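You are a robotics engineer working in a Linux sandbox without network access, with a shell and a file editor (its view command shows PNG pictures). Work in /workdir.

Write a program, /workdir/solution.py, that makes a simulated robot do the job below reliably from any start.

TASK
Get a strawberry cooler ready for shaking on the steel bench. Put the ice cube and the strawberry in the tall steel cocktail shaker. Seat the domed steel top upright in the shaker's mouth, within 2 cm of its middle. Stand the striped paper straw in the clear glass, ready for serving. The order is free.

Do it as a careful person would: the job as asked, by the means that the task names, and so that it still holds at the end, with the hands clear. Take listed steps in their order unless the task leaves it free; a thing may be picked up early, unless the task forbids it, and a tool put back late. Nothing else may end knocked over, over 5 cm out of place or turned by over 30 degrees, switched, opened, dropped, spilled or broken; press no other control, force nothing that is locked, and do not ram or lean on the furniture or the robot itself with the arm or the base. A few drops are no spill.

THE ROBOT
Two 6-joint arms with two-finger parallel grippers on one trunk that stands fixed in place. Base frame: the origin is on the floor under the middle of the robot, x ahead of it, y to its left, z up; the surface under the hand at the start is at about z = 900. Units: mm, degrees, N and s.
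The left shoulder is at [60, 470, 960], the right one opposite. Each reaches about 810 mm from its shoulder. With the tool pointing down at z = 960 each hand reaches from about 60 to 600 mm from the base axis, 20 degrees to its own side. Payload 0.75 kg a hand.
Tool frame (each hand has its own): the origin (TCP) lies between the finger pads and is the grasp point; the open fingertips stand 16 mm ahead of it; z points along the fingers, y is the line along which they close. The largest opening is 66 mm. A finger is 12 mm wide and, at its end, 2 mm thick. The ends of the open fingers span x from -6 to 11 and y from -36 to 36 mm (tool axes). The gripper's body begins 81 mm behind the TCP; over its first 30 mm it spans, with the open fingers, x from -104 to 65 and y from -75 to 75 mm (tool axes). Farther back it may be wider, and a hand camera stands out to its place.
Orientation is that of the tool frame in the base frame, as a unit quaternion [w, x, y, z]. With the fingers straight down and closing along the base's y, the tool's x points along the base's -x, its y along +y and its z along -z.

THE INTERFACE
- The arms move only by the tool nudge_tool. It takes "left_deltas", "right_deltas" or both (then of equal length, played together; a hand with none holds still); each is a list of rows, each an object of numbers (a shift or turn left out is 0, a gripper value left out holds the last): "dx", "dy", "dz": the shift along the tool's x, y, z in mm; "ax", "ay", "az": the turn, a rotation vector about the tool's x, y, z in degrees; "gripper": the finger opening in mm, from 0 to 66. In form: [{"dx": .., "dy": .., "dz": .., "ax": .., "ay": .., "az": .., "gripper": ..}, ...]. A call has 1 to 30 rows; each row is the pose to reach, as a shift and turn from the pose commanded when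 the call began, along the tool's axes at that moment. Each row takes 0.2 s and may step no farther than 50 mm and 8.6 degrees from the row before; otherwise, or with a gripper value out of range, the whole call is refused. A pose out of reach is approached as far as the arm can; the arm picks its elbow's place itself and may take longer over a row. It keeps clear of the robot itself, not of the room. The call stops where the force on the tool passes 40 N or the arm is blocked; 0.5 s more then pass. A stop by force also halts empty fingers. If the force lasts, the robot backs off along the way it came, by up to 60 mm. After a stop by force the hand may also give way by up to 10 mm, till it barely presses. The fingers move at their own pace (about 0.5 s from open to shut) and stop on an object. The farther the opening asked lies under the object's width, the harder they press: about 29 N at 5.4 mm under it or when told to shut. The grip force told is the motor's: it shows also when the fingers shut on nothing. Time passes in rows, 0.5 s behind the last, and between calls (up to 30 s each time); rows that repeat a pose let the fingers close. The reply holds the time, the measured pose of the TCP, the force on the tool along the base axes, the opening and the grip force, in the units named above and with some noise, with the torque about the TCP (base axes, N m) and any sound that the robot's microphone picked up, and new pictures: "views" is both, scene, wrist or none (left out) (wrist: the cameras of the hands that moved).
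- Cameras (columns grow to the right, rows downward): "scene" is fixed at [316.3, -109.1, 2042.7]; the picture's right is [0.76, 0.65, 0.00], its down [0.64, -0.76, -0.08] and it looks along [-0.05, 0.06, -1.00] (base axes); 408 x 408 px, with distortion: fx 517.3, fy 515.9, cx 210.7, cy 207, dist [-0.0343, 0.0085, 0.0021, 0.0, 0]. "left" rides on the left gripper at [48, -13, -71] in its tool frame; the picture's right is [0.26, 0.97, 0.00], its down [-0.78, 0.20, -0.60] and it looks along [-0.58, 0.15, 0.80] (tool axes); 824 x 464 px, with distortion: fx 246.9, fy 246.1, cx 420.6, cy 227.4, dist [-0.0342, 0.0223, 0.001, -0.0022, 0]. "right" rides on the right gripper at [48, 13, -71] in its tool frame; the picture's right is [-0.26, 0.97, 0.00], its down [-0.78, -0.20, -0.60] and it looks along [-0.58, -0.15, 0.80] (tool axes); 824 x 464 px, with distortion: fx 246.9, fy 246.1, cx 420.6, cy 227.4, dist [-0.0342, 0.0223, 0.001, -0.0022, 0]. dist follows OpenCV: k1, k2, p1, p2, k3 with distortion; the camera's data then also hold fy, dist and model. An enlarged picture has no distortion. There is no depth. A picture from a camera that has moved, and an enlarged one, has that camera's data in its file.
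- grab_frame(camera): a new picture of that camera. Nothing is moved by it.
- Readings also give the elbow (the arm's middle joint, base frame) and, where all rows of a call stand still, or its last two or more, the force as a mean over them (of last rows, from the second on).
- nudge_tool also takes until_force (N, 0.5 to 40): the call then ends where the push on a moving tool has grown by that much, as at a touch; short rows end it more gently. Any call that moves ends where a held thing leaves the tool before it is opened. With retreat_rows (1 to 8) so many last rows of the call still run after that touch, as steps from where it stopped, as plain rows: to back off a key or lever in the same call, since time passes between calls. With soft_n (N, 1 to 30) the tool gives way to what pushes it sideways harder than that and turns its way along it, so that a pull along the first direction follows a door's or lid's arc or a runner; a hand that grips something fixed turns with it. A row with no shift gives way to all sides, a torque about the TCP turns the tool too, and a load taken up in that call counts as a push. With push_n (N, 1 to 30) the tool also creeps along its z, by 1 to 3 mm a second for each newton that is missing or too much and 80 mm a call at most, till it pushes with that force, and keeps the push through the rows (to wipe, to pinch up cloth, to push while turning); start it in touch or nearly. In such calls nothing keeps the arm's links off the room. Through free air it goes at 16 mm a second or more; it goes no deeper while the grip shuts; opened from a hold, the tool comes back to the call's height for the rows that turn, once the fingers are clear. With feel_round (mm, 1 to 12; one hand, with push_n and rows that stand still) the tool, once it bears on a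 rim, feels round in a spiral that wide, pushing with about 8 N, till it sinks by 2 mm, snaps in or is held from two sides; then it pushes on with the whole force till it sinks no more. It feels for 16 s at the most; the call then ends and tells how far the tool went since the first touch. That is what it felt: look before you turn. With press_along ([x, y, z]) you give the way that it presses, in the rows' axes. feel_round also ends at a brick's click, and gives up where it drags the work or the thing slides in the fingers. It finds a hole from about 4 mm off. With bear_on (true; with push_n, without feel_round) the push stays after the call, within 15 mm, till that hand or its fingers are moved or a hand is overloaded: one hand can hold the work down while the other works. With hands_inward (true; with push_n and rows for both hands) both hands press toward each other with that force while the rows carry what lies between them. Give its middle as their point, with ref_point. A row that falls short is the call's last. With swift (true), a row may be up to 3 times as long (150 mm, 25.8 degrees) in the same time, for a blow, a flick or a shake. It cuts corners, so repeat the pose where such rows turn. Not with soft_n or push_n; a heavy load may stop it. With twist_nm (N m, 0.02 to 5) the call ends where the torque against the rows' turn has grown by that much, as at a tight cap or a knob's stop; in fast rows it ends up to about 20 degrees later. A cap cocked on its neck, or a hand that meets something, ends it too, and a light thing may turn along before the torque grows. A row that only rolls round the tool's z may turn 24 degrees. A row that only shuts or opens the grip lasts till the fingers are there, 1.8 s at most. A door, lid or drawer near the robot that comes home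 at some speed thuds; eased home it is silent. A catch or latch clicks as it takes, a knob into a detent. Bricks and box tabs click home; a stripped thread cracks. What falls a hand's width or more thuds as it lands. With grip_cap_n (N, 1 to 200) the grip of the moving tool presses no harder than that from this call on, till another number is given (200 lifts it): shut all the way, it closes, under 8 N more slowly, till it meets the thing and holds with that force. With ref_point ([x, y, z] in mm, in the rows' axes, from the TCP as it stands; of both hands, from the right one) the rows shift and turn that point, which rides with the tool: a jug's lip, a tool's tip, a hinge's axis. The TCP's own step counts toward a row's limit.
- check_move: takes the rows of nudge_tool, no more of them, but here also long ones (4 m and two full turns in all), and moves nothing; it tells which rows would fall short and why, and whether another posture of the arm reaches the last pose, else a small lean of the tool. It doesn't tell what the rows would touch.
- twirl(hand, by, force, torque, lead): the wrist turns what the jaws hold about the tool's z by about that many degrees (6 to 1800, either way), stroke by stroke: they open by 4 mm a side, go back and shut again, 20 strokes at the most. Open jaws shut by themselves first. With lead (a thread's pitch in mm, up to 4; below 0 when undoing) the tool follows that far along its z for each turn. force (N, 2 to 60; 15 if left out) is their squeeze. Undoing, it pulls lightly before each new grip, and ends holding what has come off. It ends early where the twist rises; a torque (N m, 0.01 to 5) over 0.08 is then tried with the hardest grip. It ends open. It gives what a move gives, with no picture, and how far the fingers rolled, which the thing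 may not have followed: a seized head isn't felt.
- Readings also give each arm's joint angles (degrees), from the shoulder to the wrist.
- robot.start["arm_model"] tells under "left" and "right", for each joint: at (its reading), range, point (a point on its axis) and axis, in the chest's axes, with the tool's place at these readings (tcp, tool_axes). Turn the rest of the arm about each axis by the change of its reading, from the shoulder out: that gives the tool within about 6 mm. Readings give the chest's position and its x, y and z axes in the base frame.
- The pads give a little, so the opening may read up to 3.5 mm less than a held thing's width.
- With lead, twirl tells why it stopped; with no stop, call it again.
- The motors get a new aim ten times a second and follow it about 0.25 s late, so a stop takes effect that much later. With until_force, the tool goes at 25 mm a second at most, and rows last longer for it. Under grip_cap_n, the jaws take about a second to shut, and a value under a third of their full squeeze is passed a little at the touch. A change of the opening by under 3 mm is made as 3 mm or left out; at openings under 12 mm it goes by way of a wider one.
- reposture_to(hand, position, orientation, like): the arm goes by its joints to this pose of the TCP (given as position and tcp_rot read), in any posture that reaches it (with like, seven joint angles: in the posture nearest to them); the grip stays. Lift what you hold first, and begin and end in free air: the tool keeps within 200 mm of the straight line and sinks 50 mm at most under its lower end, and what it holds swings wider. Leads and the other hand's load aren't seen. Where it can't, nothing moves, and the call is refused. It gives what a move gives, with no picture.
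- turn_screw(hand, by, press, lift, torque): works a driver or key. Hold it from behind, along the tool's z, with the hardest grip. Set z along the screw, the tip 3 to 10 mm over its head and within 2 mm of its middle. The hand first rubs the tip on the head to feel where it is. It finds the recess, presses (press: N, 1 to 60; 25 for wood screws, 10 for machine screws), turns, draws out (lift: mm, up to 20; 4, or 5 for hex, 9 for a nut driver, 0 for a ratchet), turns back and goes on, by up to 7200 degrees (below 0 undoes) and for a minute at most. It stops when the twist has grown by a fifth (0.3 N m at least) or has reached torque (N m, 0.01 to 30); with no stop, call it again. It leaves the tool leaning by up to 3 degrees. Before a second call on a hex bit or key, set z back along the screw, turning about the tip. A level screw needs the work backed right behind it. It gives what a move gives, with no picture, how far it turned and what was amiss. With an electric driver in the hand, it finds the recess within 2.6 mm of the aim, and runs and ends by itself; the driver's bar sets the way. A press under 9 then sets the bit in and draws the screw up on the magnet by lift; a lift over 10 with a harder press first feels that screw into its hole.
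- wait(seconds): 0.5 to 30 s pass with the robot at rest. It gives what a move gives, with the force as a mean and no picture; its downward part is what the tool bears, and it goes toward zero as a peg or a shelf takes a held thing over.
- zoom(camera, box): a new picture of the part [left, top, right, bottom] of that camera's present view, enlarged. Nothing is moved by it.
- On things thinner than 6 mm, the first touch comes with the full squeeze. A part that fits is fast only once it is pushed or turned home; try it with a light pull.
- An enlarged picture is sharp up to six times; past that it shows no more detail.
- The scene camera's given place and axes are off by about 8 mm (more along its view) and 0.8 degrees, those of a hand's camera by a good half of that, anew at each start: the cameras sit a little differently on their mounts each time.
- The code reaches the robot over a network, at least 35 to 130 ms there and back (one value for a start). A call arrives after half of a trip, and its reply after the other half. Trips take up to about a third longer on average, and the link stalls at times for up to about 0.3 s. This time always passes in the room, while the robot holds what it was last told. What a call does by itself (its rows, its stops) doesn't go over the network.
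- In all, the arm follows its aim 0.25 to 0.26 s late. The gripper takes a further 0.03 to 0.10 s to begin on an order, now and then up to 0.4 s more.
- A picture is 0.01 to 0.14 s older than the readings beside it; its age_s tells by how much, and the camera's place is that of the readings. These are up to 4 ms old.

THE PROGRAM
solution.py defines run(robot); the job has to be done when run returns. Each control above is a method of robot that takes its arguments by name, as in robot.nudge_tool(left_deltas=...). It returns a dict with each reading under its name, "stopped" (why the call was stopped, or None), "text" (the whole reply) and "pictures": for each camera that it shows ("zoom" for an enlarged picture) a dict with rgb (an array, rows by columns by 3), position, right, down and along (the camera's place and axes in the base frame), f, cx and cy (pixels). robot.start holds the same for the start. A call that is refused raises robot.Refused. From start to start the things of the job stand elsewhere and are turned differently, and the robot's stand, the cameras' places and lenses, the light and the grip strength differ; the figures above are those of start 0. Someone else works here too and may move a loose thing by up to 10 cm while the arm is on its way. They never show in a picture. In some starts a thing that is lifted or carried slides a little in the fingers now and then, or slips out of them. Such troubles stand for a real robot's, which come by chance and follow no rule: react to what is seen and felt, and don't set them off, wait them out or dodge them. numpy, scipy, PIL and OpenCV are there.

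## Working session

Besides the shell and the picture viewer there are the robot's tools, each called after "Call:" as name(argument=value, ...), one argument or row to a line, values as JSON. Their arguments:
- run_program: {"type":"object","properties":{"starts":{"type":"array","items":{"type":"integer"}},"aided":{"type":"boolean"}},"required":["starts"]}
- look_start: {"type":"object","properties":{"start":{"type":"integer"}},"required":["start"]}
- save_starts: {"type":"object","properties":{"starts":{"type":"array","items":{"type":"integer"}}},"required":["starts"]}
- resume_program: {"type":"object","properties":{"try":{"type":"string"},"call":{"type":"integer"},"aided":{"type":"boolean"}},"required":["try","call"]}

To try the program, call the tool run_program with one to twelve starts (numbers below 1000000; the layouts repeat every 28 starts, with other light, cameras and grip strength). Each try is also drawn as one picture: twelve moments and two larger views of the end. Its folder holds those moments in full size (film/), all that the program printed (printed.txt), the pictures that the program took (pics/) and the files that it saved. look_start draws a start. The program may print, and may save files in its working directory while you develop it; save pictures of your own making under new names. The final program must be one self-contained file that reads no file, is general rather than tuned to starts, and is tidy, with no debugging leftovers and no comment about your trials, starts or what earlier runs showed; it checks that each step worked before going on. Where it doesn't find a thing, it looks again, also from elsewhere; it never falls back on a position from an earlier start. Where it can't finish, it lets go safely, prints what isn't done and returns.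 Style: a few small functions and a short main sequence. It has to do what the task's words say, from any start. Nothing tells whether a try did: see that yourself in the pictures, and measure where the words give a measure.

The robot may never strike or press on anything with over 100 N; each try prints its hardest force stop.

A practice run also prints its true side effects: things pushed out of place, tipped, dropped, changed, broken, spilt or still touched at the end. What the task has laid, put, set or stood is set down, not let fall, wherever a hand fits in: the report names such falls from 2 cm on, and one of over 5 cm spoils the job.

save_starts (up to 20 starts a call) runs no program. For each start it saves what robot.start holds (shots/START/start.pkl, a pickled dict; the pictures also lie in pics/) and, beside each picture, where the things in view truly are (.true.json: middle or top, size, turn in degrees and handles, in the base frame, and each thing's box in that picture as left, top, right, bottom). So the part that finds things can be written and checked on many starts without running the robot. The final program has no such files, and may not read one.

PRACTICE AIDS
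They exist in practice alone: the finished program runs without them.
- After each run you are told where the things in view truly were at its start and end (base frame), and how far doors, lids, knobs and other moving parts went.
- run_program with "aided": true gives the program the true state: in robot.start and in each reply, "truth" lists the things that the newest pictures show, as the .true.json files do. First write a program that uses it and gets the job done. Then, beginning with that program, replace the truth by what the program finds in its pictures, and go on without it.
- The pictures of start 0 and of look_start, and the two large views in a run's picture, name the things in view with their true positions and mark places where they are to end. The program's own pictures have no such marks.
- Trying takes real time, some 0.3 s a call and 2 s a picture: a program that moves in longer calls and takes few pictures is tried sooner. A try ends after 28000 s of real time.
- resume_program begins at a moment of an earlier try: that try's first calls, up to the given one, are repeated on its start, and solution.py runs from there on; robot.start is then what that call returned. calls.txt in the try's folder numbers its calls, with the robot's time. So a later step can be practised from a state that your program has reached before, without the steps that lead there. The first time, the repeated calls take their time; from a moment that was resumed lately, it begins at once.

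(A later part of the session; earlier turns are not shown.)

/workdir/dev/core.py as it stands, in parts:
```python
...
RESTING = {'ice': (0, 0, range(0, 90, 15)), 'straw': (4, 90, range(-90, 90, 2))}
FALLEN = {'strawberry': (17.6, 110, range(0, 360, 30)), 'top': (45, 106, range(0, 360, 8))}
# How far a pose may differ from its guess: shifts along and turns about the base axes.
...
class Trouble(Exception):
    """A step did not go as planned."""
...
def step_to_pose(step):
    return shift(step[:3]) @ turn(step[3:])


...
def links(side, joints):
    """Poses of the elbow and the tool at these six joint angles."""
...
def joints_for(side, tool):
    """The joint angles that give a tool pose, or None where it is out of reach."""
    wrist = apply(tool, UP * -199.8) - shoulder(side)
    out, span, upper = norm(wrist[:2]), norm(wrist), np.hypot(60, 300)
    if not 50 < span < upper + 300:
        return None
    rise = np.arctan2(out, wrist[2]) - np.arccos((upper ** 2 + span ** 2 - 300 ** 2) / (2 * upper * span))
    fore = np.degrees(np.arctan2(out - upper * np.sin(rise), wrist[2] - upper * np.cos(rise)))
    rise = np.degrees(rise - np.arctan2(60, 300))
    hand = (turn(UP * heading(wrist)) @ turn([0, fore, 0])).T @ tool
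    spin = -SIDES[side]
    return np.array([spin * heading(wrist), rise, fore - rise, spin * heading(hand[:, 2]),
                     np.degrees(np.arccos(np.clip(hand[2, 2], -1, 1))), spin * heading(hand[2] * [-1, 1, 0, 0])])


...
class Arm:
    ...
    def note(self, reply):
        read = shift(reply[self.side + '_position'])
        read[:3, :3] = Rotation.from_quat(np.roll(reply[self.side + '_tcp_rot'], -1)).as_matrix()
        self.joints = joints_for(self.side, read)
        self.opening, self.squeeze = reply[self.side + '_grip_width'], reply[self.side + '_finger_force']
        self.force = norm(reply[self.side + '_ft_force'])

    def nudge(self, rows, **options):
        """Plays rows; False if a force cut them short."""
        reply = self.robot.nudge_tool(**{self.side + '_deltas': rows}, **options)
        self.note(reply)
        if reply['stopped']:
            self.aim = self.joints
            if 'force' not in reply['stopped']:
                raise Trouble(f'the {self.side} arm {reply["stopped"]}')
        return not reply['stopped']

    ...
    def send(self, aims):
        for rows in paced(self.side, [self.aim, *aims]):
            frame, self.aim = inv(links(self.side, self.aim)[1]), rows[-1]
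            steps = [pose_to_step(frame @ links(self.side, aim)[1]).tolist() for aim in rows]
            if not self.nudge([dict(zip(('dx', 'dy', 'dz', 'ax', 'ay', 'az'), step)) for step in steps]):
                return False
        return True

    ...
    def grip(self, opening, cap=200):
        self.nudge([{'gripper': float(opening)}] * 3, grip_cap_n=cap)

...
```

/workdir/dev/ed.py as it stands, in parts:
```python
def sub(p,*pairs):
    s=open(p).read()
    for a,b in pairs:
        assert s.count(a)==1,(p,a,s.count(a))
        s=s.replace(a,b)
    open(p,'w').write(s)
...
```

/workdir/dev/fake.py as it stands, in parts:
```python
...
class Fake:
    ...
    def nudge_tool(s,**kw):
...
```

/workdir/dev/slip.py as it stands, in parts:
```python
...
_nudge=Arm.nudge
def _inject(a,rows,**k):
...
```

```bash
cd /workdir && cat dev/slip.py dev/trace.py dev/build.py dev/ed.py dev/tr.sh dev/ev.sh dev/rep.sh
```

```text
# ================================================================ development wrapper
import pickle, traceback, time, sys
np.set_printoptions(suppress=True, linewidth=200, precision=1)
_N={'ice cube':'ice','cocktail shaker':'shaker','hulled strawberry':'strawberry','shaker top':'top','paper straw':'straw','water glass':'glass'}
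TRUE={}; TXT=[]; SHOTS=[]; ST={'n':0,'t':0}; CALLS=[]
def say(*a): TXT.append('[%d %.0fs] '%(ST['n'],ST['t'])+' '.join('%.2f'%x if isinstance(x,(float,np.floating)) else str(x) for x in a))
class Rec:
    def __init__(s,r): s.r=r; s.start=r.start; s.Refused=r.Refused; s.see(r.start)
    def see(s,r):
        ST['t']=r.get('time',ST['t'])
        for t in r.get('truth',[]):
            n=_N.get(t['name'])
            if n and 'centre' in t:
                if n in TRUE and norm(np.subtract(TRUE[n]['centre'],t['centre']))>2.5 and n not in[a.load for a in ST['b'].arms]: say('  truth moved',n,TRUE[n]['centre'],t['centre'],t['tilt'])
                TRUE[n]=t
        for l in r.get('text','').split('\n'):
            if 'heard' in l: say('  ',l)
        if r.get('stopped'): say('STOP',r['stopped'])
    def __getattr__(s,k):
        def f(**kw):
            ST['n']+=1; r=getattr(s.r,k)(**kw); s.see(r); CALLS.append((k,kw,{a:b for a,b in r.items() if a!='pictures'})); return r
        return f
def wrap(o,name,after):
    f=o[name] if isinstance(o,dict) else getattr(o,name)
    def g(*a,**k):
        r=f(*a,**k); after(r,*a,**k); return r
    o.__setitem__(name,g) if isinstance(o,dict) else setattr(o,name,g)
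def err(n,pose): return apply(ST.get('gauge',np.eye(4)),middle(n,pose))-TRUE[n]['centre'] if n in TRUE else middle(n,pose)
def tl(t): return '%s h%.0f l%.0f'%(place(t).round(),heading(t[:,2]),angle_between(t[:3,2],-UP))
def _shot(r,s,pic,side=None,joints=None,opening=None):
    s.id=len(SHOTS); SHOTS.append(dict(pic=dict(pic,rgb=cv2.imencode('.jpg',pic['rgb'],[cv2.IMWRITE_JPEG_QUALITY,97,cv2.IMWRITE_JPEG_SAMPLING_FACTOR,cv2.IMWRITE_JPEG_SAMPLING_FACTOR_444])[1]),side=side,joints=joints,opening=opening,truth=dict(TRUE),call=ST['n'],things=dict(ST['b'].things),arms=[(a.side,a.tool,a.load,a.held,a.opening) for a in ST['b'].arms]))
wrap(Shot,'__init__',_shot)
wrap(Bench,'__init__',lambda r,b,robot:ST.update(b=b))
wrap(Bench,'find',lambda r,b,n,shots:say('find',n,[s.id for s in shots][-3:],'score',r.score,'vis',r.visible,'err',err(n,r.pose),'tilt',round(tilt_of(r.pose)),TRUE.get(n,{}).get('tilt')))
_confirm=Bench.confirm
def _cf(b,n,shots):
    r=Sighting(n,shots,b.things[n],IN_PLACE,(2.5,1.5,1)); x=_confirm(b,n,shots)
    if not x or sys._getframe(1).f_code.co_name!='review': say('confirm' if x else 'LOST',n,[s.id for s in shots],'score',r.score,'vis',r.visible,'err',err(n,r.pose))
    return x
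Bench.confirm=_cf
wrap(Arm,'press',lambda r,a,t:say('press',tl(t),'off',place(a.tool)-place(t),CALLS[-1][2][a.side+'_ft_force'],rel()))
wrap(globals(),'shows',lambda r,n,c:say('shows',n,len(SHOTS)-1,r,*np.diff(np.percentile(c,[15,60,90]))))
def _slid(r,a,*x,**k):
    if a.load in TRUE and 'gripper' not in x[0][0] and any(_N.get(t['name'])==a.load for t in CALLS[-1][2].get('truth',[])):
        e=err(a.load,a.tool@a.held)
        if norm(e-ST.get('slid'+a.load,0))>(9 if a.load=='straw' else 5): say('  SLID',a.load,-e,'in tool',-e@a.tool[:3,:3],'tilt',TRUE[a.load]['tilt'],'grip',a.opening,a.squeeze); ST['slid'+a.load]=e
wrap(Arm,'nudge',_slid)
def rel(): return 'true %s tilts %s %s'%(np.subtract(TRUE['top']['centre'],TRUE['shaker']['centre']),'y%.0f '%((TRUE['top']['yaw']-TRUE['shaker']['yaw'])%(360/14))+str(TRUE['top']['tilt']),TRUE['shaker']['tilt']) if 'top' in TRUE and 'shaker' in TRUE else ''
def _gauge(r,b):
    ns=[n for n in b.things if n in TRUE]; G=lambda x:shift([x[0],x[1],0])@turn(UP*x[2])
    if len(ns)>2: ST['gauge']=G(least_squares(lambda x:np.ravel([apply(G(x),middle(n,b.things[n]))-TRUE[n]['centre'] for n in ns]),np.zeros(3),loss='cauchy',f_scale=3).x)
wrap(Bench,'survey',_gauge)
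wrap(Bench,'survey',lambda r,b:say('survey',*[a.errors for a in b.arms],*['%s %s'%(n,err(n,p)[:2]) for n,p in b.things.items()]))
wrap(Arm,'grip',lambda r,a,o,*x,**k:say('grip',a.side,o,'->',a.opening,a.squeeze))
wrap(Arm,'move',lambda r,a,t,*x,**k:say('move',a.side,tl(t),'off',place(a.tool)-place(t),CALLS[-1][2][a.side+'_ft_force']))
wrap(Bench,'travel',lambda r,b,a,t:b.things and say('travel',a.side,tl(t),'off',place(a.tool)-place(t),'cost',ST['cost']))
_cheapest=cheapest
def cheapest(options,what):
    o=list(options); ST['cost']=float(min([x[0] for x in o],default=-1))
    if 'arm' not in what or ST['cost']>100: say('plan',what,ST['cost'])
    return _cheapest(o,what)
wrap(globals(),'pinpoint',lambda r,n,shots,*a:say('pinpoint',n,[s.id for s in shots],'score',r.score,place(r.pose),'tilt',np.degrees(r.pose[:2,2]),'err',err(n,r.pose),TRUE.get(n,{}).get('tilt')))
def _ss(r,shots,p):
    if r is None: return say('sight_straw LOST',[x.id for x in shots])
    s=Sighting('straw',shots,r,(5,)*6,(1,)); say('sight_straw',[x.id for x in shots],'score',s.score,'vis',s.visible,place(r),'tilt',angle_between(r[:3,2],UP),'err',err('straw',r),TRUE.get('straw',{}).get('tilt'),'from guess',pose_to_step(inv(p[len(p)//2])@r))
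wrap(globals(),'sight_straw',_ss)
wrap(Trouble,'__init__',lambda r,s,m:say('TROUBLE',m))
_run=run
def run(robot):
    t=time.time()
    try: _run(Rec(robot))
    except Exception: say(traceback.format_exc()); print(traceback.format_exc()[-600:])
    say('end; real',time.time()-t,'cpu',time.process_time(),'MB',__import__('resource').getrusage(0).ru_maxrss//1024)
    open('trace.txt','w').write('\n'.join(TXT)+'\n')
    pickle.dump(dict(start={k:v for k,v in robot.start.items() if k!='pictures'},shots=SHOTS,errors={a.side:a.errors for a in ST['b'].arms},frame=ST['b'].frame,calls=CALLS),open('log.pkl','wb'))
RNG=np.random.default_rng(); DONE=set()
_nudge=Arm.nudge
def _inject(a,rows,**k):
    f=sys._getframe(1); names=[]
    while f: names.append(f.f_code.co_name); f=f.f_back
    if a.load and a.load not in DONE and 'travel' in names and len(rows)>6:
        DONE.add(a.load); i=int(RNG.integers(1,len(rows)-2)); rows=[dict(r) for r in rows[:i+2]]; rows[i]['gripper']=min(a.opening+14,66.)
        p=a.tool; _nudge(a,rows,**k); say('INJECT',a.load,i,'from',middle(a.load,a.tool@a.held)); a.grip(0 if a.load!='straw' else 7.5,3); a.robot.wait(seconds=3); a.robot.grab_frame(camera='scene')
        say('INJECT landed',TRUE[a.load]['centre'],TRUE[a.load]['tilt'],'over',ST['b'].overhang(TRUE[a.load]['centre']))
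        raise Trouble('injected')
    return _nudge(a,rows,**k)
Arm.nudge=_inject


# ================================================================ development wrapper
import pickle, traceback, time, sys
np.set_printoptions(suppress=True, linewidth=200, precision=1)
_N={'ice cube':'ice','cocktail shaker':'shaker','hulled strawberry':'strawberry','shaker top':'top','paper straw':'straw','water glass':'glass'}
TRUE={}; TXT=[]; SHOTS=[]; ST={'n':0,'t':0}; CALLS=[]
def say(*a): TXT.append('[%d %.0fs] '%(ST['n'],ST['t'])+' '.join('%.2f'%x if isinstance(x,(float,np.floating)) else str(x) for x in a))
class Rec:
    def __init__(s,r): s.r=r; s.start=r.start; s.Refused=r.Refused; s.see(r.start)
    def see(s,r):
        ST['t']=r.get('time',ST['t'])
        for t in r.get('truth',[]):
            n=_N.get(t['name'])
            if n and 'centre' in t:
                if n in TRUE and norm(np.subtract(TRUE[n]['centre'],t['centre']))>2.5 and n not in[a.load for a in ST['b'].arms]: say('  truth moved',n,TRUE[n]['centre'],t['centre'],t['tilt'])
                TRUE[n]=t
        for l in r.get('text','').split('\n'):
            if 'heard' in l: say('  ',l)
        if r.get('stopped'): say('STOP',r['stopped'])
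    def __getattr__(s,k):
        def f(**kw):
            ST['n']+=1; r=getattr(s.r,k)(**kw); s.see(r); CALLS.append((k,kw,{a:b for a,b in r.items() if a!='pictures'})); return r
        return f
def wrap(o,name,after):
    f=o[name] if isinstance(o,dict) else getattr(o,name)
    def g(*a,**k):
        r=f(*a,**k); after(r,*a,**k); return r
    o.__setitem__(name,g) if isinstance(o,dict) else setattr(o,name,g)
def err(n,pose): return apply(ST.get('gauge',np.eye(4)),middle(n,pose))-TRUE[n]['centre'] if n in TRUE else middle(n,pose)
def tl(t): return '%s h%.0f l%.0f'%(place(t).round(),heading(t[:,2]),angle_between(t[:3,2],-UP))
def _shot(r,s,pic,side=None,joints=None,opening=None):
    s.id=len(SHOTS); SHOTS.append(dict(pic=dict(pic,rgb=cv2.imencode('.jpg',pic['rgb'],[cv2.IMWRITE_JPEG_QUALITY,97,cv2.IMWRITE_JPEG_SAMPLING_FACTOR,cv2.IMWRITE_JPEG_SAMPLING_FACTOR_444])[1]),side=side,joints=joints,opening=opening,truth=dict(TRUE),call=ST['n'],things=dict(ST['b'].things),arms=[(a.side,a.tool,a.load,a.held,a.opening) for a in ST['b'].arms]))
wrap(Shot,'__init__',_shot)
wrap(Bench,'__init__',lambda r,b,robot:ST.update(b=b))
wrap(Bench,'find',lambda r,b,n,shots:say('find',n,[s.id for s in shots][-3:],'score',r.score,'vis',r.visible,'err',err(n,r.pose),'tilt',round(tilt_of(r.pose)),TRUE.get(n,{}).get('tilt')))
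_confirm=Bench.confirm
def _cf(b,n,shots):
    r=Sighting(n,shots,b.things[n],IN_PLACE,(2.5,1.5,1)); x=_confirm(b,n,shots)
    if not x or sys._getframe(1).f_code.co_name!='review': say('confirm' if x else 'LOST',n,[s.id for s in shots],'score',r.score,'vis',r.visible,'err',err(n,r.pose))
    return x
Bench.confirm=_cf
wrap(Arm,'press',lambda r,a,t:say('press',tl(t),'off',place(a.tool)-place(t),CALLS[-1][2][a.side+'_ft_force'],rel()))
wrap(globals(),'shows',lambda r,n,c:say('shows',n,len(SHOTS)-1,r,*np.diff(np.percentile(c,[15,60,90]))))
def _slid(r,a,*x,**k):
    if a.load in TRUE and 'gripper' not in x[0][0] and any(_N.get(t['name'])==a.load for t in CALLS[-1][2].get('truth',[])):
        e=err(a.load,a.tool@a.held)
        if norm(e-ST.get('slid'+a.load,0))>(9 if a.load=='straw' else 5): say('  SLID',a.load,-e,'in tool',-e@a.tool[:3,:3],'tilt',TRUE[a.load]['tilt'],'grip',a.opening,a.squeeze); ST['slid'+a.load]=e
wrap(Arm,'nudge',_slid)
def rel(): return 'true %s tilts %s %s'%(np.subtract(TRUE['top']['centre'],TRUE['shaker']['centre']),'y%.0f '%((TRUE['top']['yaw']-TRUE['shaker']['yaw'])%(360/14))+str(TRUE['top']['tilt']),TRUE['shaker']['tilt']) if 'top' in TRUE and 'shaker' in TRUE else ''
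def _gauge(r,b):
    ns=[n for n in b.things if n in TRUE]; G=lambda x:shift([x[0],x[1],0])@turn(UP*x[2])
    if len(ns)>2: ST['gauge']=G(least_squares(lambda x:np.ravel([apply(G(x),middle(n,b.things[n]))-TRUE[n]['centre'] for n in ns]),np.zeros(3),loss='cauchy',f_scale=3).x)
wrap(Bench,'survey',_gauge)
wrap(Bench,'survey',lambda r,b:say('survey',*[a.errors for a in b.arms],*['%s %s'%(n,err(n,p)[:2]) for n,p in b.things.items()]))
wrap(Arm,'grip',lambda r,a,o,*x,**k:say('grip',a.side,o,'->',a.opening,a.squeeze))
wrap(Arm,'move',lambda r,a,t,*x,**k:say('move',a.side,tl(t),'off',place(a.tool)-place(t),CALLS[-1][2][a.side+'_ft_force']))
wrap(Bench,'travel',lambda r,b,a,t:b.things and say('travel',a.side,tl(t),'off',place(a.tool)-place(t),'cost',ST['cost']))
_cheapest=cheapest
def cheapest(options,what):
    o=list(options); ST['cost']=float(min([x[0] for x in o],default=-1))
    if 'arm' not in what or ST['cost']>100: say('plan',what,ST['cost'])
    return _cheapest(o,what)
wrap(globals(),'pinpoint',lambda r,n,shots,*a:say('pinpoint',n,[s.id for s in shots],'score',r.score,place(r.pose),'tilt',np.degrees(r.pose[:2,2]),'err',err(n,r.pose),TRUE.get(n,{}).get('tilt')))
def _ss(r,shots,p):
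    if r is None: return say('sight_straw LOST',[x.id for x in shots])
    s=Sighting('straw',shots,r,(5,)*6,(1,)); say('sight_straw',[x.id for x in shots],'score',s.score,'vis',s.visible,place(r),'tilt',angle_between(r[:3,2],UP),'err',err('straw',r),TRUE.get('straw',{}).get('tilt'),'from guess',pose_to_step(inv(p[len(p)//2])@r))
wrap(globals(),'sight_straw',_ss)
wrap(Trouble,'__init__',lambda r,s,m:say('TROUBLE',m))
_run=run
def run(robot):
    t=time.time()
    try: _run(Rec(robot))
    except Exception: say(traceback.format_exc()); print(traceback.format_exc()[-600:])
    say('end; real',time.time()-t,'cpu',time.process_time(),'MB',__import__('resource').getrusage(0).ru_maxrss//1024)
    open('trace.txt','w').write('\n'.join(TXT)+'\n')
    pickle.dump(dict(start={k:v for k,v in robot.start.items() if k!='pictures'},shots=SHOTS,errors={a.side:a.errors for a in ST['b'].arms},frame=ST['b'].frame,calls=CALLS),open('log.pkl','wb'))
import glob,sys
src=''.join(open(f).read() for f in sorted(glob.glob('/workdir/src/*.py')))
open('/workdir/dev/core.py','w').write(src)
if len(sys.argv)>1: open('/workdir/solution.py','w').write(src+''.join(open('/workdir/dev/'+f).read() for f in sys.argv[1:] if f!='final'))
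def sub(p,*pairs):
    s=open(p).read()
    for a,b in pairs:
        assert s.count(a)==1,(p,a,s.count(a))
        s=s.replace(a,b)
    open(p,'w').write(s)
def between(p,a,b,new):
    s=open(p).read(); i=s.index(a); j=s.index(b,i) if b else len(s); open(p,'w').write(s[:i]+new+s[j:])
A,B,C,D,E,F=['/workdir/src/'+n+'.py' for n in ('a_geometry','b_vision','c_calib','d_arm','e_bench','f_steps')]
awk -v a=$2 -v b=$3 '{n=substr($1,2)+0} n>=a&&n<=b' /workdir/runs/$1/trace.txt | cut -c1-${4:-135}
# notable events of runs
for d in /workdir/runs/$1*; do echo "== $(basename $d)"; grep -E "${2:-LOST|TROUBLE|SLID|truth moved|STOP}" $d/trace.txt | grep -v "${3:-zzz}" | sed -E 's/ +/ /g; s/\.0([],])/\1/g; s/\[ /[/g' | cut -c1-120 | head -${4:-14}; done
sh dev/ev.sh $1 "LOST|TROUBLE|SLID|truth moved|STOP|end;" "moved \(ice\|strawberry\).*\] [1-9]" ${2:-9}; python3 dev/press.py $1 | sed -E 's/ tilt\([^)]*\)//' | awk -F'|' '{print $1 "|" $2 "|" $4 "|" $NF, NF-1}'
```

```bash
cd /workdir && cat src/b_vision.py src/c_calib.py
```

```text
# ---------------------------------------------------------------- outlines

def round_lines(name, eye):
    """The silhouette and the sharp circles of a round thing, as rows of points."""
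    z, r = np.transpose(PROFILES[name])
    dz, dr = np.diff(z), np.diff(r)
    graze = np.arccos(np.clip((r[1:] * dz + dr * (eye[2] - z[1:])) / (norm(eye[:2]) * dz + 1e-9), -1, 1))
    knots = np.column_stack([z.repeat(2)[1:-1], r.repeat(2)[1:-1], graze.repeat(2)])
    pieces = [(a, b) for a, b in zip(knots, knots[1:]) if np.sin((a[2] + b[2]) / 2) > 1e-6]
    pieces = np.array(pieces + [((*circle, 0), (*circle, np.pi)) for circle in CIRCLES[name]])
    pieces = np.concatenate([pieces, pieces * [1, 1, -1]])
    z, r, angle = np.linspace(pieces[:, 0], pieces[:, 1], 25).T
    angle += np.radians(heading(eye))
    return np.stack([r * np.cos(angle), r * np.sin(angle), z], -1)


def cube_lines(eye):
    """The silhouette of the ice cube, whose edges are rounded."""
    core, lines = ICE_HALF - ICE_ROUNDING, []
    for axis, first, second in product(range(3), (-1, 1), (-1, 1)):
        along, a, b = np.roll(np.eye(3), axis, 0) * [[1], [first], [second]]
        view = eye - UP * ICE_HALF - (core + ICE_ROUNDING / 2) * (a + b)
        if (view @ a) * (view @ b) < 0:
            centre = core * (a + b) + ICE_ROUNDING * unit(a * abs(view @ b) + b * abs(view @ a))
            lines.append(np.linspace(centre - core * along, centre + core * along, 25))
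    return np.array(lines) + UP * ICE_HALF


def outline(shot, name, seen, count):
    """Evenly spread visible edge points of a thing at a pose in the camera's frame, with their normals."""
    eye = place(inv(seen))
    lines = cube_lines(eye) if name == 'ice' else round_lines(name, eye)
    points, steps = lines[:, :-1].reshape(-1, 3), np.diff(lines, axis=1).reshape(-1, 3)
    points = points + steps / 2
    rays = unit(eye - points)
    lengths = norm(np.cross(steps, rays), axis=1)
    if name in PROFILES:
        probes = points + np.geomspace(1.5, 100, 9)[:, None, None] * rays
        radii = np.interp(probes[..., 2], *np.transpose(PROFILES[name]))
        lengths *= (norm(probes[..., :2], axis=-1) > radii - 0.3).all(0)
    chosen = np.searchsorted(lengths.cumsum(), (np.arange(count) + 0.5) / count * lengths.sum())
    points, steps = points[chosen], steps[chosen]
    along = unit(shot.project(seen, points + steps / 2) - shot.project(seen, points))
    return points, along[:, ::-1] * [1, -1]


# ---------------------------------------------------------------- pictures

class Shot:
    """A picture without its distortion, its edges and colours, and the camera that took it."""

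    def __init__(self, picture, side=None, joints=None, opening=None):
        self.side, self.joints, self.opening = side, joints, opening
        camera = shift(picture['position'])
        camera[:3, :3] = Rotation.from_matrix(np.transpose([picture[k] for k in ('right', 'down', 'along')])).as_matrix()
        self.view = inv(camera)
        self.mount = inv(links(side, joints)[1]) @ camera if side else None
        self.lens = np.array([[picture['f'], 0, picture['cx']],
                              [0, picture.get('fy', picture['f']), picture['cy']], [0, 0, 1]])
        rgb = np.dstack([picture['rgb'], np.ones(picture['rgb'].shape[:2])]).astype(np.float32)
        rgb = cv2.undistort(rgb, self.lens, np.array(picture.get('dist', np.zeros(5)), float))
        self.frame = cv2.erode(np.uint8(rgb[..., 3] > 0.99), np.ones((7, 7)))
        self.clear = self.frame.copy()
        colour = cv2.GaussianBlur(np.log(rgb[..., :3] + 40), (0, 0), 0.9)
        self.light = colour.mean(2)
        self.tints = {'strawberry': np.clip(colour @ np.float32([5, -8, 3]) - 1.5, 0, 2),
                      'ice': colour @ np.float32([-22, 7, 15])}
        gx, gy = cv2.Sobel(colour, -1, 1, 0) / 8, cv2.Sobel(colour, -1, 0, 1) / 8
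        self.edges = np.dstack([(gx * gx - gy * gy).mean(2), (2 * gx * gy).mean(2), (gx * gx + gy * gy).mean(2)])
        self.grain = max(4 * np.percentile(self.edges[..., 2][self.frame > 0], 25), 0.004 ** 2)
        self.blurred = {}

    def view_with(self, errors):
        """From base to camera frame, given the offsets of the arm's joints and the camera's mounting error."""
        return inv(links(self.side, self.joints + errors[:6])[1] @ self.mount @ step_to_pose(errors[6:]))

    def correct(self, errors):
        self.view, self.clear = self.view_with(errors), self.frame.copy()
        for sign in (-1, 1):
            self.hide(inv(self.mount @ step_to_pose(errors[6:])), (FINGER_HULL + [0, self.opening / 2, 0]) * [1, sign, 1])
        return self

    def project(self, seen, points):
        """Pixels of points for one pose, or for many poses, in the camera's frame."""
        rays = np.tensordot(self.lens @ seen[..., :3, :], np.c_[points, np.ones(len(points))].T, 1)
        return np.moveaxis(rays[..., :2, :] / np.maximum(rays[..., 2:, :], 1), -2, -1)

    def hide(self, seen, points):
        """Marks what lies behind a convex body as not seen."""
        before_lens = np.maximum(apply(seen, points), [-np.inf, -np.inf, 10])
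        hull = cv2.convexHull(np.int32(self.project(np.eye(4), before_lens).clip(-20000, 20000)))
        cv2.fillConvexPoly(self.clear, hull, 0)
        cv2.polylines(self.clear, [hull], True, 0, 7)

    def directions(self, pixels, blur):
        """Edge directions near pixels as doubled angles, with strong and faint edges counting nearly alike."""
        if blur not in self.blurred:
            field = self.edges[..., :2] / (self.edges[..., 2:] + np.float32(2 * self.grain))
            self.blurred[blur] = cv2.GaussianBlur(field, (0, 0), blur)[::blur, ::blur] * np.hypot(1, blur / 2).item()
        return sample(self.blurred[blur], pixels / blur)


def sample(image, pixels, how=cv2.INTER_LINEAR):
    return cv2.remap(image, np.float32(pixels[..., 0]), np.float32(pixels[..., 1]), how)


def doubled(normals):
    return np.c_[normals[:, 0] ** 2 - normals[:, 1] ** 2, 2 * normals.prod(1)]


def likeness(shot, name, poses, step):
    """How much the picture looks like the thing at each of many poses, a step apart."""
    seen = shot.view @ poses
    typical = seen[len(seen) // 2]
    if typical[2, 3] < 30:
        return np.zeros(len(seen))
    if name == 'straw':
        facing = RADII[name] * unit(inv(seen)[:, :3, 3] * [1, 1, 0])
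        pixels = shot.project(seen @ shift(facing), np.outer(np.arange(-120, 121, 12), UP))
        light = sample(shot.light, pixels)
        bands = ((np.minimum(light[:, :-1:2], light[:, 2::2]) - light[:, 1::2]) / 0.4).clip(-1, 1)
        bands *= sample(shot.clear, pixels)[:, 1::2]
        return bands[:, 1:-1].mean(1) - bands[:, [0, -1]].clip(0).mean(1) / 2
    points, normals = outline(shot, name, typical, int(120 / step))
    pixels = shot.project(seen, points)
    blur = int(np.clip(0.5 * step * shot.lens[0, 0] / typical[2, 3], 1, 5))
    votes = np.einsum('nkc,kc->nk', shot.directions(pixels, blur), np.float32(doubled(normals)))
    if name in shot.tints:
        outward = 0.2 * (pixels - pixels.mean(1, keepdims=True))
        contrast = sample(shot.tints[name], pixels - outward) - sample(shot.tints[name], pixels + outward)
        votes = 0.25 * votes + 0.75 * contrast.clip(-1, 1)
    return (votes * sample(shot.clear, pixels)).mean(1)


class Match:
    """The edges of a picture that lie within some millimetres of a thing's outline."""

    def __init__(self, shot, name, seen, reach):
        self.scale = np.clip(shot.lens[0, 0] / max(seen[2, 3], 1), 1, 5)
        points, normals = outline(shot, name, seen, int(80 * self.scale))
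        pixels = shot.project(seen, points)
        reach = max(reach * self.scale, 1)
        offsets = np.arange(-np.ceil(reach) - 1, np.ceil(reach) + 2)
        edges = sample(shot.edges, pixels[:, None] + offsets[:, None] * normals[:, None], cv2.INTER_CUBIC)
        power = np.einsum('kmc,kc->km', edges[..., :2], doubled(normals)).clip(1e-9)
        before, here, after = power[:, :-2], power[:, 1:-1], power[:, 2:]
        peaks = offsets[1:-1] + (after - before) / (4 * here - 2 * before - 2 * after + 1e-12)
        good = (here >= np.maximum(before, after)) & (here > shot.grain) & (here > 0.7 * edges[:, 1:-1, 2])
        merit = good * (np.abs(peaks) <= reach) * here ** 0.2 / (1 + (peaks / reach) ** 2)
        visible = sample(shot.clear, pixels[None])[0] > 0
        found = visible & merit.any(1)
        self.shot, self.name, self.points, self.normals = shot, name, points[found], normals[found]
        self.pixels = (pixels + np.take_along_axis(peaks, merit.argmax(1)[:, None], 1) * normals)[found]
        self.visible, self.found = visible.mean(), found.mean()

    def misfit(self, seen):
        gaps = ((self.shot.project(seen, self.points) - self.pixels) * self.normals).sum(1)
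        return gaps / self.scale ** 0.5


def solve(matches, poses, spread, start):
    """The parameters whose poses fit the matches best, with outliers counting little."""
    def misfit(x):
        seen = poses(x)
        gaps = np.concatenate([match.misfit(seen[match.shot, match.name]) for match in matches])
        return np.r_[gaps / (1 + gaps ** 2) ** 0.35, x / spread]
    return least_squares(misfit, start, x_scale=spread, method='lm', ftol=1e-3, xtol=1e-3).x


def refine(poses, spread, start, reaches):
    """Fits parameters to edges; poses(parameters) maps (shot, name) to a pose in that camera's frame."""
    def matches(x, reach):
        return [Match(shot, name, seen, reach) for (shot, name), seen in poses(x).items()]
    for reach in reaches:
        start = solve(matches(start, reach), poses, np.array(spread), start)
    return start, matches(start, 0.8)


class Sighting:
    """A thing's pose fitted to pictures, and how well they bear it out, from 0 to 1."""

    def __init__(self, name, shots, guess, spread, reaches=(4, 2.5, 1.5, 1)):
        step, matches = refine(lambda x: {(shot, name): shot.view @ nudged(guess, x) for shot in shots},
                               spread, np.zeros(6), reaches)
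        self.pose = nudged(guess, step)
        self.visible = sum(match.visible for match in matches)
        evidence = sum(match.found + likeness(match.shot, name, self.pose[None], 2.5)[0] for match in matches)
        self.score = evidence / 2 / max(self.visible, 0.01)
        self.margin = self.score * min(self.visible / 0.7, 1) - SURE[name]


def likeliest(name, shots, poses, step):
    votes = sum(likeness(shot, name, poses, step) for shot in shots)
    return votes.max(), poses[votes.argmax()].copy()


def find(name, shots, centre, half, spread=ON_BENCH, taken=(), rests=RESTING):
    """The best sighting of a thing on the bench within half (x, y) of a centre, off the places taken."""
    height, tilt, headings = rests.get(name, (0, 0, [0]))
    cell = shift(grid((30, 2.5), (30, 2.5), (0, 1)))
    spots = grid((half[0] - 30, 60), (half[1] - 30, 60), (0, 1)) + [*centre[:2], BENCH + height]
    peaks = [likeliest(name, shots, cell @ (shift(spot) @ turn(UP * towards) @ turn([0, tilt, 0])), 2.5)
             for spot, towards in product(spots, headings)]
    peaks = sorted((peak for peak in peaks if all(norm(place(peak[1]) - spot) > RADII[name] + radius - 12
                                                  for spot, radius in taken)), key=lambda peak: -peak[0])
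    return max((Sighting(name, shots, pose, spread) for votes, pose in peaks[:6]
                if votes >= peaks[0][0] - 0.15 * len(shots)), key=lambda sighting: sighting.margin)


def pinpoint(name, shots, guess, half, rise, tilt=0):
    """A close sighting of a steel thing near a guess; searching first keeps it off the reflections."""
    def tilted(pose, most, step):
        turns = grid((most, step), (most, step), (0, 1))
        return pose @ shift(UP * 25) @ turn(turns[norm(turns, axis=1) <= 1.1 * most]) @ shift(UP * -25)

    def shifted(pose, half, rise, step):
        return likeliest(name, shots, shift(grid((half, step), (half, step), (rise, step))) @ pose, step)

    def narrowed(pose):
        for step in (1.5, 1, 0.6):
            pose = likeliest(name, shots, tilted(pose, min(tilt, 3 * step), step / 2), step)[1]
            pose = shifted(pose, 3 * step, min(rise, 3 * step), step)[1]
        return Sighting(name, shots, pose, (5, 5, 5, tilt + 0.2, tilt + 0.2, 1), (1.2, 0.8, 0.6))

    peaks = sorted((shifted(pose, half, rise, 2) for pose in tilted(guess, tilt, 4)), key=lambda peak: -peak[0])
    return max((narrowed(pose) for _, pose in peaks[:6]), key=lambda sighting: sighting.score)


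# ---------------------------------------------------------------- calibration

def errors_by_side(x):
    return dict(zip(SIDES, x[:24].reshape(2, 12)))


def views_with(shots, x):
    return {shot: shot.view_with(errors_by_side(x)[shot.side]) for shot in shots}


def rough_errors(shots, centre):
    """The errors of both arms that make the sightings in single pictures point at the same places."""
    marks = ('strawberry', 'ice', 'shaker', 'top', 'glass')
    spots = {}
    for shot, name in product(shots, marks):
        sighting = find(name, [shot], centre, WORK_AREA, ANYHOW)
        if sighting.margin > 0.1:
            spots[shot, name] = middle(name, sighting.pose)
    if len(spots) < len(shots):
        raise Trouble('too little was seen of the things on the bench')
    guesses = {name: np.median([spot for (_, other), spot in spots.items() if other == name], 0) for _, name in spots}
    spread = np.array(ARM_SPREAD * 2 + (40, 40) * len(guesses))

    def misfit(x):
        views = views_with(shots, x)
        places = {name: middle(name, shift([*(guesses[name][:2] + step), BENCH]))
                  for name, step in zip(guesses, x[24:].reshape(-1, 2))}
        gaps = 200 * np.array([unit(apply(views[shot], places[name])) - unit(apply(shot.view, spot))
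                               for (shot, name), spot in spots.items()])
        return np.r_[(gaps.T / (1 + (gaps ** 2).sum(1) / 4) ** 0.35).ravel(), x / spread]
    return least_squares(misfit, 0 * spread, x_scale=spread, method='lm').x[:24]


def fine_errors(shots, things, rough):
    """The errors of both arms that make the things' outlines fit all pictures at once."""
    def poses(x):
        moved = {name: nudged(things[name], np.insert(step, 2, np.zeros(3)))
                 for name, step in zip(things, x[24:].reshape(-1, 3))}
        return {(shot, name): view @ moved[name] for shot, view in views_with(shots, x).items() for name in things}
    spread = ARM_SPREAD * 2 + (20, 20, 3) * len(things)
    return refine(poses, spread, np.r_[rough, np.zeros(3 * len(things))], (4, 2.5, 1.5, 1.2))[0]
```

```bash
cd /workdir && cp -r src dev/src_042 && sh dev/ev.sh 042 "INJECT|TROUBLE|STOP|truth moved" zzz 16
```

```text
== 042_start57
[55 154s] truth moved top [447, -336, 946] [447, -339, 946] 0
[55 154s] INJECT ice 11 from [412. -114.7 1144.1]
[58 161s] INJECT landed [530, -185, 912] 180 over -291.69
[58 161s] TROUBLE injected
[128 289s] truth moved strawberry [305, -108, 916] [302, -106, 916] 0
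[133 296s] truth moved strawberry [302, -106, 916] [306, -108, 916] 0
[139 307s] INJECT strawberry 9 from [408.2 -116.6 1147.7]
[142 315s] INJECT landed [149, -124, 63] 67 over 91.67
[142 315s] TROUBLE injected
[185 503s] TROUBLE the strawberry was not seen in the shaker
[225 693s] TROUBLE the strawberry was not seen in the shaker
[265 874s] TROUBLE the strawberry was not seen in the shaker
[331 1101s] INJECT top 10 from [452.8 -171. 1123.3]
[334 1109s] INJECT landed [415, -320, 946] 0 over -182.90
[334 1109s] TROUBLE injected
[363 1172s] truth moved top [415, -320, 946] [418, -310, 946] 0
== 042_start59
[55 155s] truth moved strawberry [325, -76, 916] [295, -80, 916] 0
[55 155s] truth moved straw [333, 35, 904] [329, 56, 904] 90
[55 155s] INJECT ice 7 from [374.6 -104.4 1111.9]
[56 158s] truth moved straw [329, 56, 904] [327, 63, 904] 90
[58 162s] INJECT landed [366, 28, 912] 90 over -107.57
[58 162s] TROUBLE injected
[96 244s] STOP stopped in row 7 (right hand): the force on the tool passed its limit at 52 N (the readings are from afte
[97 246s] truth moved ice [366, 28, 912] [390, 32, 912] 90
[193 482s] INJECT strawberry 4 from [321.5 -78.6 1063.7]
[196 489s] INJECT landed [296, -77, 916] 0 over -34.02
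[196 489s] TROUBLE injected
[225 548s] STOP stopped in row 5 (right hand): the force on the tool passed its limit at 49 N (the readings are from aft
[238 568s] truth moved strawberry [297, -76, 916] [287, -91, 916] 0
[272 635s] truth moved shaker [428, -78, 971] [432, -79, 972] 3
[273 636s] truth moved shaker [432, -79, 972] [428, -79, 971] 0
[275 640s] truth moved shaker [428, -79, 971] [431, -79, 972] 3
== 042_start61
[54 153s] truth moved shaker [437, -84, 971] [439, -82, 971] 0
[54 153s] INJECT ice 11 from [404.8 -118.3 1140. ]
[57 159s] INJECT landed [362, -65, 912] 180 over -112.95
[57 159s] TROUBLE injected
[80 198s] truth moved ice [362, -65, 912] [362, -70, 912] 180
[94 216s] truth moved ice [362, -70, 912] [364, -65, 912] 180
[137 288s] truth moved straw [321, 10, 904] [319, -42, 904] 90
[137 288s] INJECT strawberry 7 from [368.7 -87.6 1117.2]
[138 292s] truth moved straw [319, -42, 904] [311, -84, 904] 90
[140 296s] INJECT landed [335, -15, 912] 108 over -84.71
[140 296s] TROUBLE injected
[221 460s] TROUBLE the strawberry is not firmly in the fingers
[276 586s] truth moved straw [311, -84, 904] [314, -89, 904] 90
[283 595s] STOP stopped in row 4 (right hand): the force on the tool passed its limit at 40 N (the readings are from aft
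[284 596s] STOP stopped in row 4 (right hand): the force on the tool passed its limit at 40 N (the readings are from aft
[285 598s] STOP stopped in row 5 (right hand): the force on the tool passed its limit at 40 N (the readings are from aft
== 042_start63
[58 154s] INJECT ice 5 from [544. -180. 1073.]
[61 161s] INJECT landed [668, -185, 912] 0 over -240.20
[61 161s] TROUBLE injected
[75 196s] TROUBLE there is no clear way to the ice
[75 196s] TROUBLE there is no clear way to the ice
[75 196s] TROUBLE there is no clear way to the ice
[87 217s] truth moved strawberry [493, -142, 916] [518, -203, 916] 0
[123 274s] truth moved strawberry [518, -203, 916] [535, -196, 916] 0
[144 308s] truth moved strawberry [537, -195, 916] [547, -200, 916] 0
[170 350s] truth moved strawberry [548, -200, 916] [548, -203, 916] 0
[187 379s] truth moved strawberry [548, -203, 916] [547, -211, 916] 0
[193 389s] INJECT strawberry 5 from [540.6 -187.2 1074.7]
[196 396s] INJECT landed [587, -207, 912] 108 over -161.02
[196 396s] TROUBLE injected
== 042_start66
[42 137s] truth moved ice [327, -143, 912] [344, -88, 912] 0
[44 141s] truth moved ice [344, -88, 912] [349, -72, 912] 0
[66 175s] INJECT ice 8 from [403.6 -136. 1147.5]
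[69 182s] INJECT landed [203, -113, 58] 90 over 36.56
[69 182s] TROUBLE injected
[111 323s] TROUBLE the ice was not seen in the shaker
[150 463s] TROUBLE the ice was not seen in the shaker
[189 606s] TROUBLE the ice was not seen in the shaker
[245 773s] INJECT strawberry 2 from [281.6 -67.8 1009.2]
[248 780s] INJECT landed [271, -91, 912] 108 over -31.82
[248 780s] TROUBLE injected
[300 899s] TROUBLE the strawberry is not firmly in the fingers
[346 975s] truth moved strawberry [271, -91, 912] [269, -89, 912] 108
[371 1018s] truth moved shaker [433, -130, 971] [449, -118, 976] 15
[376 1026s] truth moved shaker [452, -115, 976] [445, -121, 975] 10
[377 1027s] truth moved shaker [445, -121, 975] [447, -107, 976] 20
== 042_start67
[54 156s] truth moved shaker [505, 1, 971] [556, -41, 971] 0
[54 156s] INJECT ice 8 from [451.7 -15.5 1091.5]
[57 162s] INJECT landed [429, 14, 912] 0 over -138.81
[57 162s] TROUBLE injected
[113 270s] truth moved ice [429, 14, 912] [426, 16, 912] 0
[113 270s] truth moved shaker [556, -41, 971] [560, -41, 971] 0
[114 272s] truth moved ice [426, 16, 912] [406, 33, 912] 0
[144 331s] truth moved ice [404, 32, 912] [408, 39, 912] 1
[145 333s] truth moved ice [408, 39, 912] [401, 35, 912] 0
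[148 338s] truth moved ice [401, 35, 912] [401, 32, 912] 1
[149 340s] truth moved ice [401, 32, 912] [403, 34, 913] 7
[152 344s] truth moved ice [402, 34, 912] [395, 21, 912] 0
[152 344s] truth moved straw [349, 60, 904] [343, 51, 904] 90
[153 345s] truth moved ice [395, 21, 912] [391, 16, 912] 0
[153 345s] truth moved straw [343, 51, 904] [334, 48, 904] 90
[154 347s] truth moved straw [334, 48, 904] [334, 51, 904] 90
== 042_start69
[42 134s] truth moved ice [333, -18, 912] [337, -26, 912] 0
[43 134s] truth moved ice [337, -26, 912] [344, -37, 912] 0
[44 136s] truth moved ice [344, -37, 912] [380, -96, 912] 0
[66 170s] INJECT ice 6 from [443.5 -100.9 1100.6]
[69 177s] INJECT landed [532, -151, 912] 0 over -225.90
[69 177s] TROUBLE injected
[83 211s] TROUBLE there is no clear way to the ice
[83 211s] TROUBLE there is no clear way to the ice
[83 211s] TROUBLE there is no clear way to the ice
== 042_start70
[58 154s] INJECT ice 1 from [386.4 -227.6 988.7]
[61 160s] INJECT landed [388, -229, 912] 0 over -118.92
[61 160s] TROUBLE injected
[84 225s] STOP stopped in row 6 (right hand): the force on the tool passed its limit at 51 N (the readings are from afte
[94 240s] truth moved ice [388, -229, 912] [396, -223, 912] 1
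[95 241s] truth moved ice [396, -223, 912] [393, -222, 914] 11
[116 277s] truth moved ice [393, -222, 912] [396, -219, 912] 0
[117 278s] truth moved ice [396, -219, 912] [398, -227, 912] 90
[118 280s] truth moved ice [398, -227, 912] [394, -215, 912] 90
[182 382s] INJECT strawberry 6 from [353.6 -59.5 1110.9]
[185 389s] INJECT landed [316, -54, 916] 0 over -50.36
[185 389s] TROUBLE injected
[208 431s] truth moved strawberry [316, -54, 916] [319, -38, 916] 0
[246 493s] truth moved shaker [418, -55, 971] [414, -54, 972] 3
[247 494s] truth moved shaker [414, -54, 972] [418, -55, 971] 0
[252 500s] truth moved ice [415, -50, 916] [407, -47, 916] 90
```

```bash
cd /workdir && cat > /tmp/e.py <<'EOF'
import sys; sys.path.insert(0,'/workdir/dev')
from ed import *
sub(A,("if not 50 < span < upper + 300:","if not 50 < span < upper + 310:"),
 ("np.arccos((upper ** 2 + span ** 2 - 300 ** 2) / (2 * upper * span))","np.arccos(min((upper ** 2 + span ** 2 - 300 ** 2) / (2 * upper * span), 1))"),
 ("(17.6, 110, range","(17, 108, range"))
sub(D,('''    def nudge(self, rows, **options):
        """Plays rows; False if a force cut them short."""
        reply = self.robot.nudge_tool(**{self.side + '_deltas': rows}, **options)
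        self.note(reply)
        if reply['stopped']:
            self.aim = self.joints
            if 'force' not in reply['stopped']:
                raise Trouble(f'the {self.side} arm {reply["stopped"]}')
''','''    def nudge(self, rows, aim, **options):
        """Plays rows that end with the joints aimed at some angles; False if a force cut them short."""
        reply = self.robot.nudge_tool(**{self.side + '_deltas': rows}, **options)
        self.note(reply)
        self.aim = self.joints if reply['stopped'] else aim
        if reply['stopped'] and 'force' not in reply['stopped']:
            raise Trouble(f'the {self.side} arm {reply["stopped"]}')
'''),
('''            frame, self.aim = inv(links(self.side, self.aim)[1]), rows[-1]
''','''            frame = inv(links(self.side, self.aim)[1])
'''),
("step)) for step in steps]):","step)) for step in steps], rows[-1]):"),
("* 3, grip_cap_n=cap)","* 3, self.aim, grip_cap_n=cap)"))
sub('/workdir/dev/slip.py',("def _inject(a,rows,**k):","def _inject(a,rows,aim,**k):"),
 ("p=a.tool; _nudge(a,rows,**k)","_nudge(a,rows,joints_for(a.side,links(a.side,a.aim)[1]@step_to_pose(np.array([rows[-1][q] for q in ('dx','dy','dz','ax','ay','az')]))),**k)"),
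 ("return _nudge(a,rows,**k)","return _nudge(a,rows,aim,**k)"))
EOF
python3 /tmp/e.py; python3 dev/build.py; cat dev/fake.py; for s in 57 59 61 67; do echo == $s; grep -m1 -B6 "no clear way for" runs/042_start$s/trace.txt | cut -c1-140; done; grep -h "plan to the ice" runs/042_start6[39]/trace.txt
```

```text
# kinematic dry run of the planner on all layouts (no vision)
from util import *
from t8 import LAY
class Fake:
    class Refused(Exception): pass
    def __init__(s,k):
        st=pickle.load(open(f'/workdir/shots/{k}/start.pkl','rb')); s.start=st; s.T={h:links(h,read(st,h))[1] for h in SIDES}; s.w=dict(left=66,right=66); s.t=0
    def nudge_tool(s,**kw):
        r=dict(stopped=None,text='')
        for h in SIDES:
            rows=kw.get(h+'_deltas',[]); prev=np.eye(4)
            assert len(rows)<=30
            for row in rows:
                d=step_to_pose(np.array([row.get(k,0) for k in('dx','dy','dz','ax','ay','az')],float)); assert strides(prev,d,50,8.6)<1; prev=d; s.t+=.2
                if 'gripper' in row: s.w[h]=row['gripper'] or (45 if kw.get('grip_cap_n',200)>20 else 26)
            s.T[h]=s.T[h]@prev
            r.update({h+'_position':place(s.T[h]),h+'_tcp_rot':np.roll(Rotation.from_matrix(s.T[h][:3,:3]).as_quat(),1),h+'_grip_width':s.w[h],h+'_finger_force':2,h+'_ft_force':[0,0,0]})
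        s.t+=.65; return r
class S:
    def __init__(s,p): s.pose=p; s.margin=.3; s.visible=3; s.score=.8
Arm.trail=lambda s,j:np.zeros((2,6)); Arm.look=lambda s,*a:None
Bench.confirm=lambda s,n,sh:S(s.things[n])
core.shows=lambda *a:True; core.sample=lambda *a:[0]; core.nip=lambda a:a.grip(7.5)
class FS:
    view=light=np.eye(4); hide=lambda *a:0; project=lambda *a:np.zeros(2)
Arm.look=lambda s,*a:FS()
_f=Arm.follow; OUT={}
def fo(a,path):
    if a.load: OUT[a.load]=max(OUT.get(a.load,-99),*[round(B[0].overhang(middle(a.load,links(a.side,j)[1]@a.held))) for j in path])
    _f(a,path)
Arm.follow=fo
Bench.review=lambda *a:True
core.pinpoint=lambda n,sh,g,*a:S(g); core.sight_straw=lambda sh,p:p[len(p)//2]; core.push_in=lambda a,t,f:(a.move(lifted(t,-10)),10)[1]
LOG=[]; _c=core.cheapest
def ch(o,w):
    o=list(o); c,v=min(o,key=lambda x:x[0])
    if c>1e5: LOG.append('inf')
    elif w=='to look into the shaker': LOG.append('in:%.0f'%c)
    elif 'arm' not in w and w!='to look':
        t=v[1][-1] if isinstance(v,tuple) else v@inv([a for a in B[0].arms if a.load][0].held)
        LOG.append('%s%s:%.0f(h%.0f l%.0f)'%(w.split()[-1][-5:],'L' if isinstance(v,tuple) and v[0].side=='left' else '',c,heading(t[:,2]),angle_between(t[:3,2],-UP))+'e%.0f'%joints_for(v[0].side if isinstance(v,tuple) else [a for a in B[0].arms if a.load][0].side,t)[2]+('d%.0f'%(1042-apply(t,TIPS)[2]) if 'into the sh' in w else ''))
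    elif w=='to look':
        if c>60: LOG.append('look!%.0f'%c)
    elif c>150: LOG.append('%s!%.0f'%(w.split()[-2][0],c))
    return _c(o,w)
core.cheapest=ch; B=[0]
def survey(b):
    B[0]=b; b.frame=frame_under(T0['straw'])
    LOG.append('%d shots'%len(list(b.look_round())))
    b.things=dict(T); b.lost=set(); LOG.append('[%.0fs]'%b.robot.t)
Bench.survey=survey
def moved(k,seed):
    g=np.random.default_rng(seed*100+k); T=dict(LAY[k]); n=list(HEIGHTS)[seed%6]; F=inv(frame_under(T['straw']))
    foot=lambda n,p:np.array([(*apply(p,UP*h)[:2],RADII[n]) for h in (range(-100,101,5) if n=='straw' else [0])])
    while 1:
        d=apply(turn(UP*g.uniform(0,360)),[g.uniform(50,100),0,0]); p=shift(d)@T[n]; a=foot(n,p); u,v,_=apply(F,place(p))
        if u<-EDGE+(RADII[n] if n!='straw' else 40) or u+RADII[n]>(170 if v>-30 else 235): continue
        if all((cdist(a[:,:2],b[:,:2])-a[0,2]-b[0,2]).min()>6 for b in [foot(o,T[o]) for o in T if o!=n]): break
    T[n]=p; return T,'%s %s'%(n,d[:2].round())
if __name__=='__main__':
  for a in sys.argv[1:] or map(str,range(28)):
    k,*seed=map(int,a.split(':')); T0=T=LAY[k]; LOG.clear(); r=Fake(k); lab=''
    if seed: T,lab=moved(k,seed[0])
    core.print=lambda s:LOG.append('<%s>'%s) if '<%s>'%s not in LOG else 0
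    _a=core.succeeds; core.succeeds=lambda b,s,n:_a(b,s,1)
    core.run(r); core.succeeds=_a
    print(a,lab,' '.join(LOG),'%.0fs'%r.t,list(OUT.values()),flush=True); OUT.clear()
== 57
[478 1380s]   truth moved straw [289.0, 68.0, 904.0] [287.0, 73.0, 904.0] 90
[478 1380s] grip right 66 -> 63.20 0.10
[479 1382s]   truth moved top [366.0, 37.0, 1086.0] [363.0, 35.0, 1086.0] 9
[479 1382s] STOP stopped in row 7 (right hand): the arm was blocked (hand on the other arm); the commanded pose is now the measured one
[479 1382s] TROUBLE the right arm stopped in row 7 (right hand): the arm was blocked (hand on the other arm); the commanded pose is now the 
[479 1382s] plan for the left arm 14469.40
[479 1382s] TROUBLE there is no clear way for the left arm
== 59
[458 1011s] INJECT landed [322.0, 60.0, 904.0] 90 over -64.69
[458 1011s] TROUBLE injected
[460 1014s] grip left 26.80 -> 26.70 0.10
[461 1016s] move left [ 233.   45. 1143.] h-136 l1 off [ 17.1  11.8 -66.6] [-5.0, 27.3, -11.7]
[462 1018s] grip left 66 -> 65.70 0.10
[462 1018s] plan for the left arm 1732.34
[462 1018s] TROUBLE there is no clear way for the left arm
== 61
[703 2453s] find straw [143, 144, 145] score 0.19 vis 2.08 err [ 79.3 226.5 899.9] tilt 90 90
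[703 2453s] TROUBLE the straw was not found
[703 2453s] plan to look 7.02
[704 2470s] travel right [ 174.   10. 1129.] h32 l55 off [133.6  14.8  59.9] cost 11.26
[706 2470s] plan to look 8.74
[706 2470s] plan for the right arm 16520.12
[706 2470s] TROUBLE there is no clear way for the right arm
== 67
[804 1760s] confirm straw [192] score -0.45 vis 0.12 err [ 2.2 -1.  -0.2]
[813 1781s] move left [282.  93. 933.] h-21 l33 off [-35.8  79.6 -61.2] [-4.6, 11.6, 0.2]
[814 1781s] confirm straw [193] score 0.41 vis 0.66 err [ 1.7 -0.6  0.1]
[822 1794s] move left [290.  90. 921.] h-21 l33 off [-66.9 107.8 -97.2] [2.0, -4.5, 5.6]
[823 1794s] LOST straw [194] score -0.01 vis 0.73 err [ 1.1 -0.4 -0.4]
[823 1794s] plan for the left arm 8208.96
[823 1794s] TROUBLE there is no clear way for the left arm
[36 90s] plan to the ice 19.15
[75 196s] plan to the ice 7804.60
[75 196s] plan to the ice 7804.60
[75 196s] plan to the ice 7804.60
[36 90s] plan to the ice 11.90
[49 144s] plan to the ice 19.18
[83 211s] plan to the ice 859.03
[83 211s] plan to the ice 859.03
[83 211s] plan to the ice 859.03
```

```bash
cd /workdir && grep -H "STOP" runs/0[0-4]*/trace.txt | grep -v "force on the tool" | cut -c6-200 | head -30
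```

```text
037_start6/trace.txt:[237 613s] STOP stopped in row 8 (right hand): the held thing left the tool; the commanded pose is now the measured one
041_start8/trace.txt:[132 283s] STOP stopped in row 5 (right hand): the held thing left the tool; the commanded pose is now the measured one
042_start57/trace.txt:[479 1382s] STOP stopped in row 7 (right hand): the arm was blocked (hand on the other arm); the commanded pose is now the measured one
042_start59/trace.txt:[363 856s] STOP stopped in row 4 (right hand): the held thing left the tool; the commanded pose is now the measured one
042_start66/trace.txt:[723 1881s] STOP stopped in row 4 (left hand): the held thing left the tool; the commanded pose is now the measured one
042_start66/trace.txt:[749 1936s] STOP stopped in row 3 (left hand): the held thing left the tool; the commanded pose is now the measured one
042_start67/trace.txt:[534 1184s] STOP stopped in row 6 (right hand): the held thing left the tool; the commanded pose is now the measured one
```

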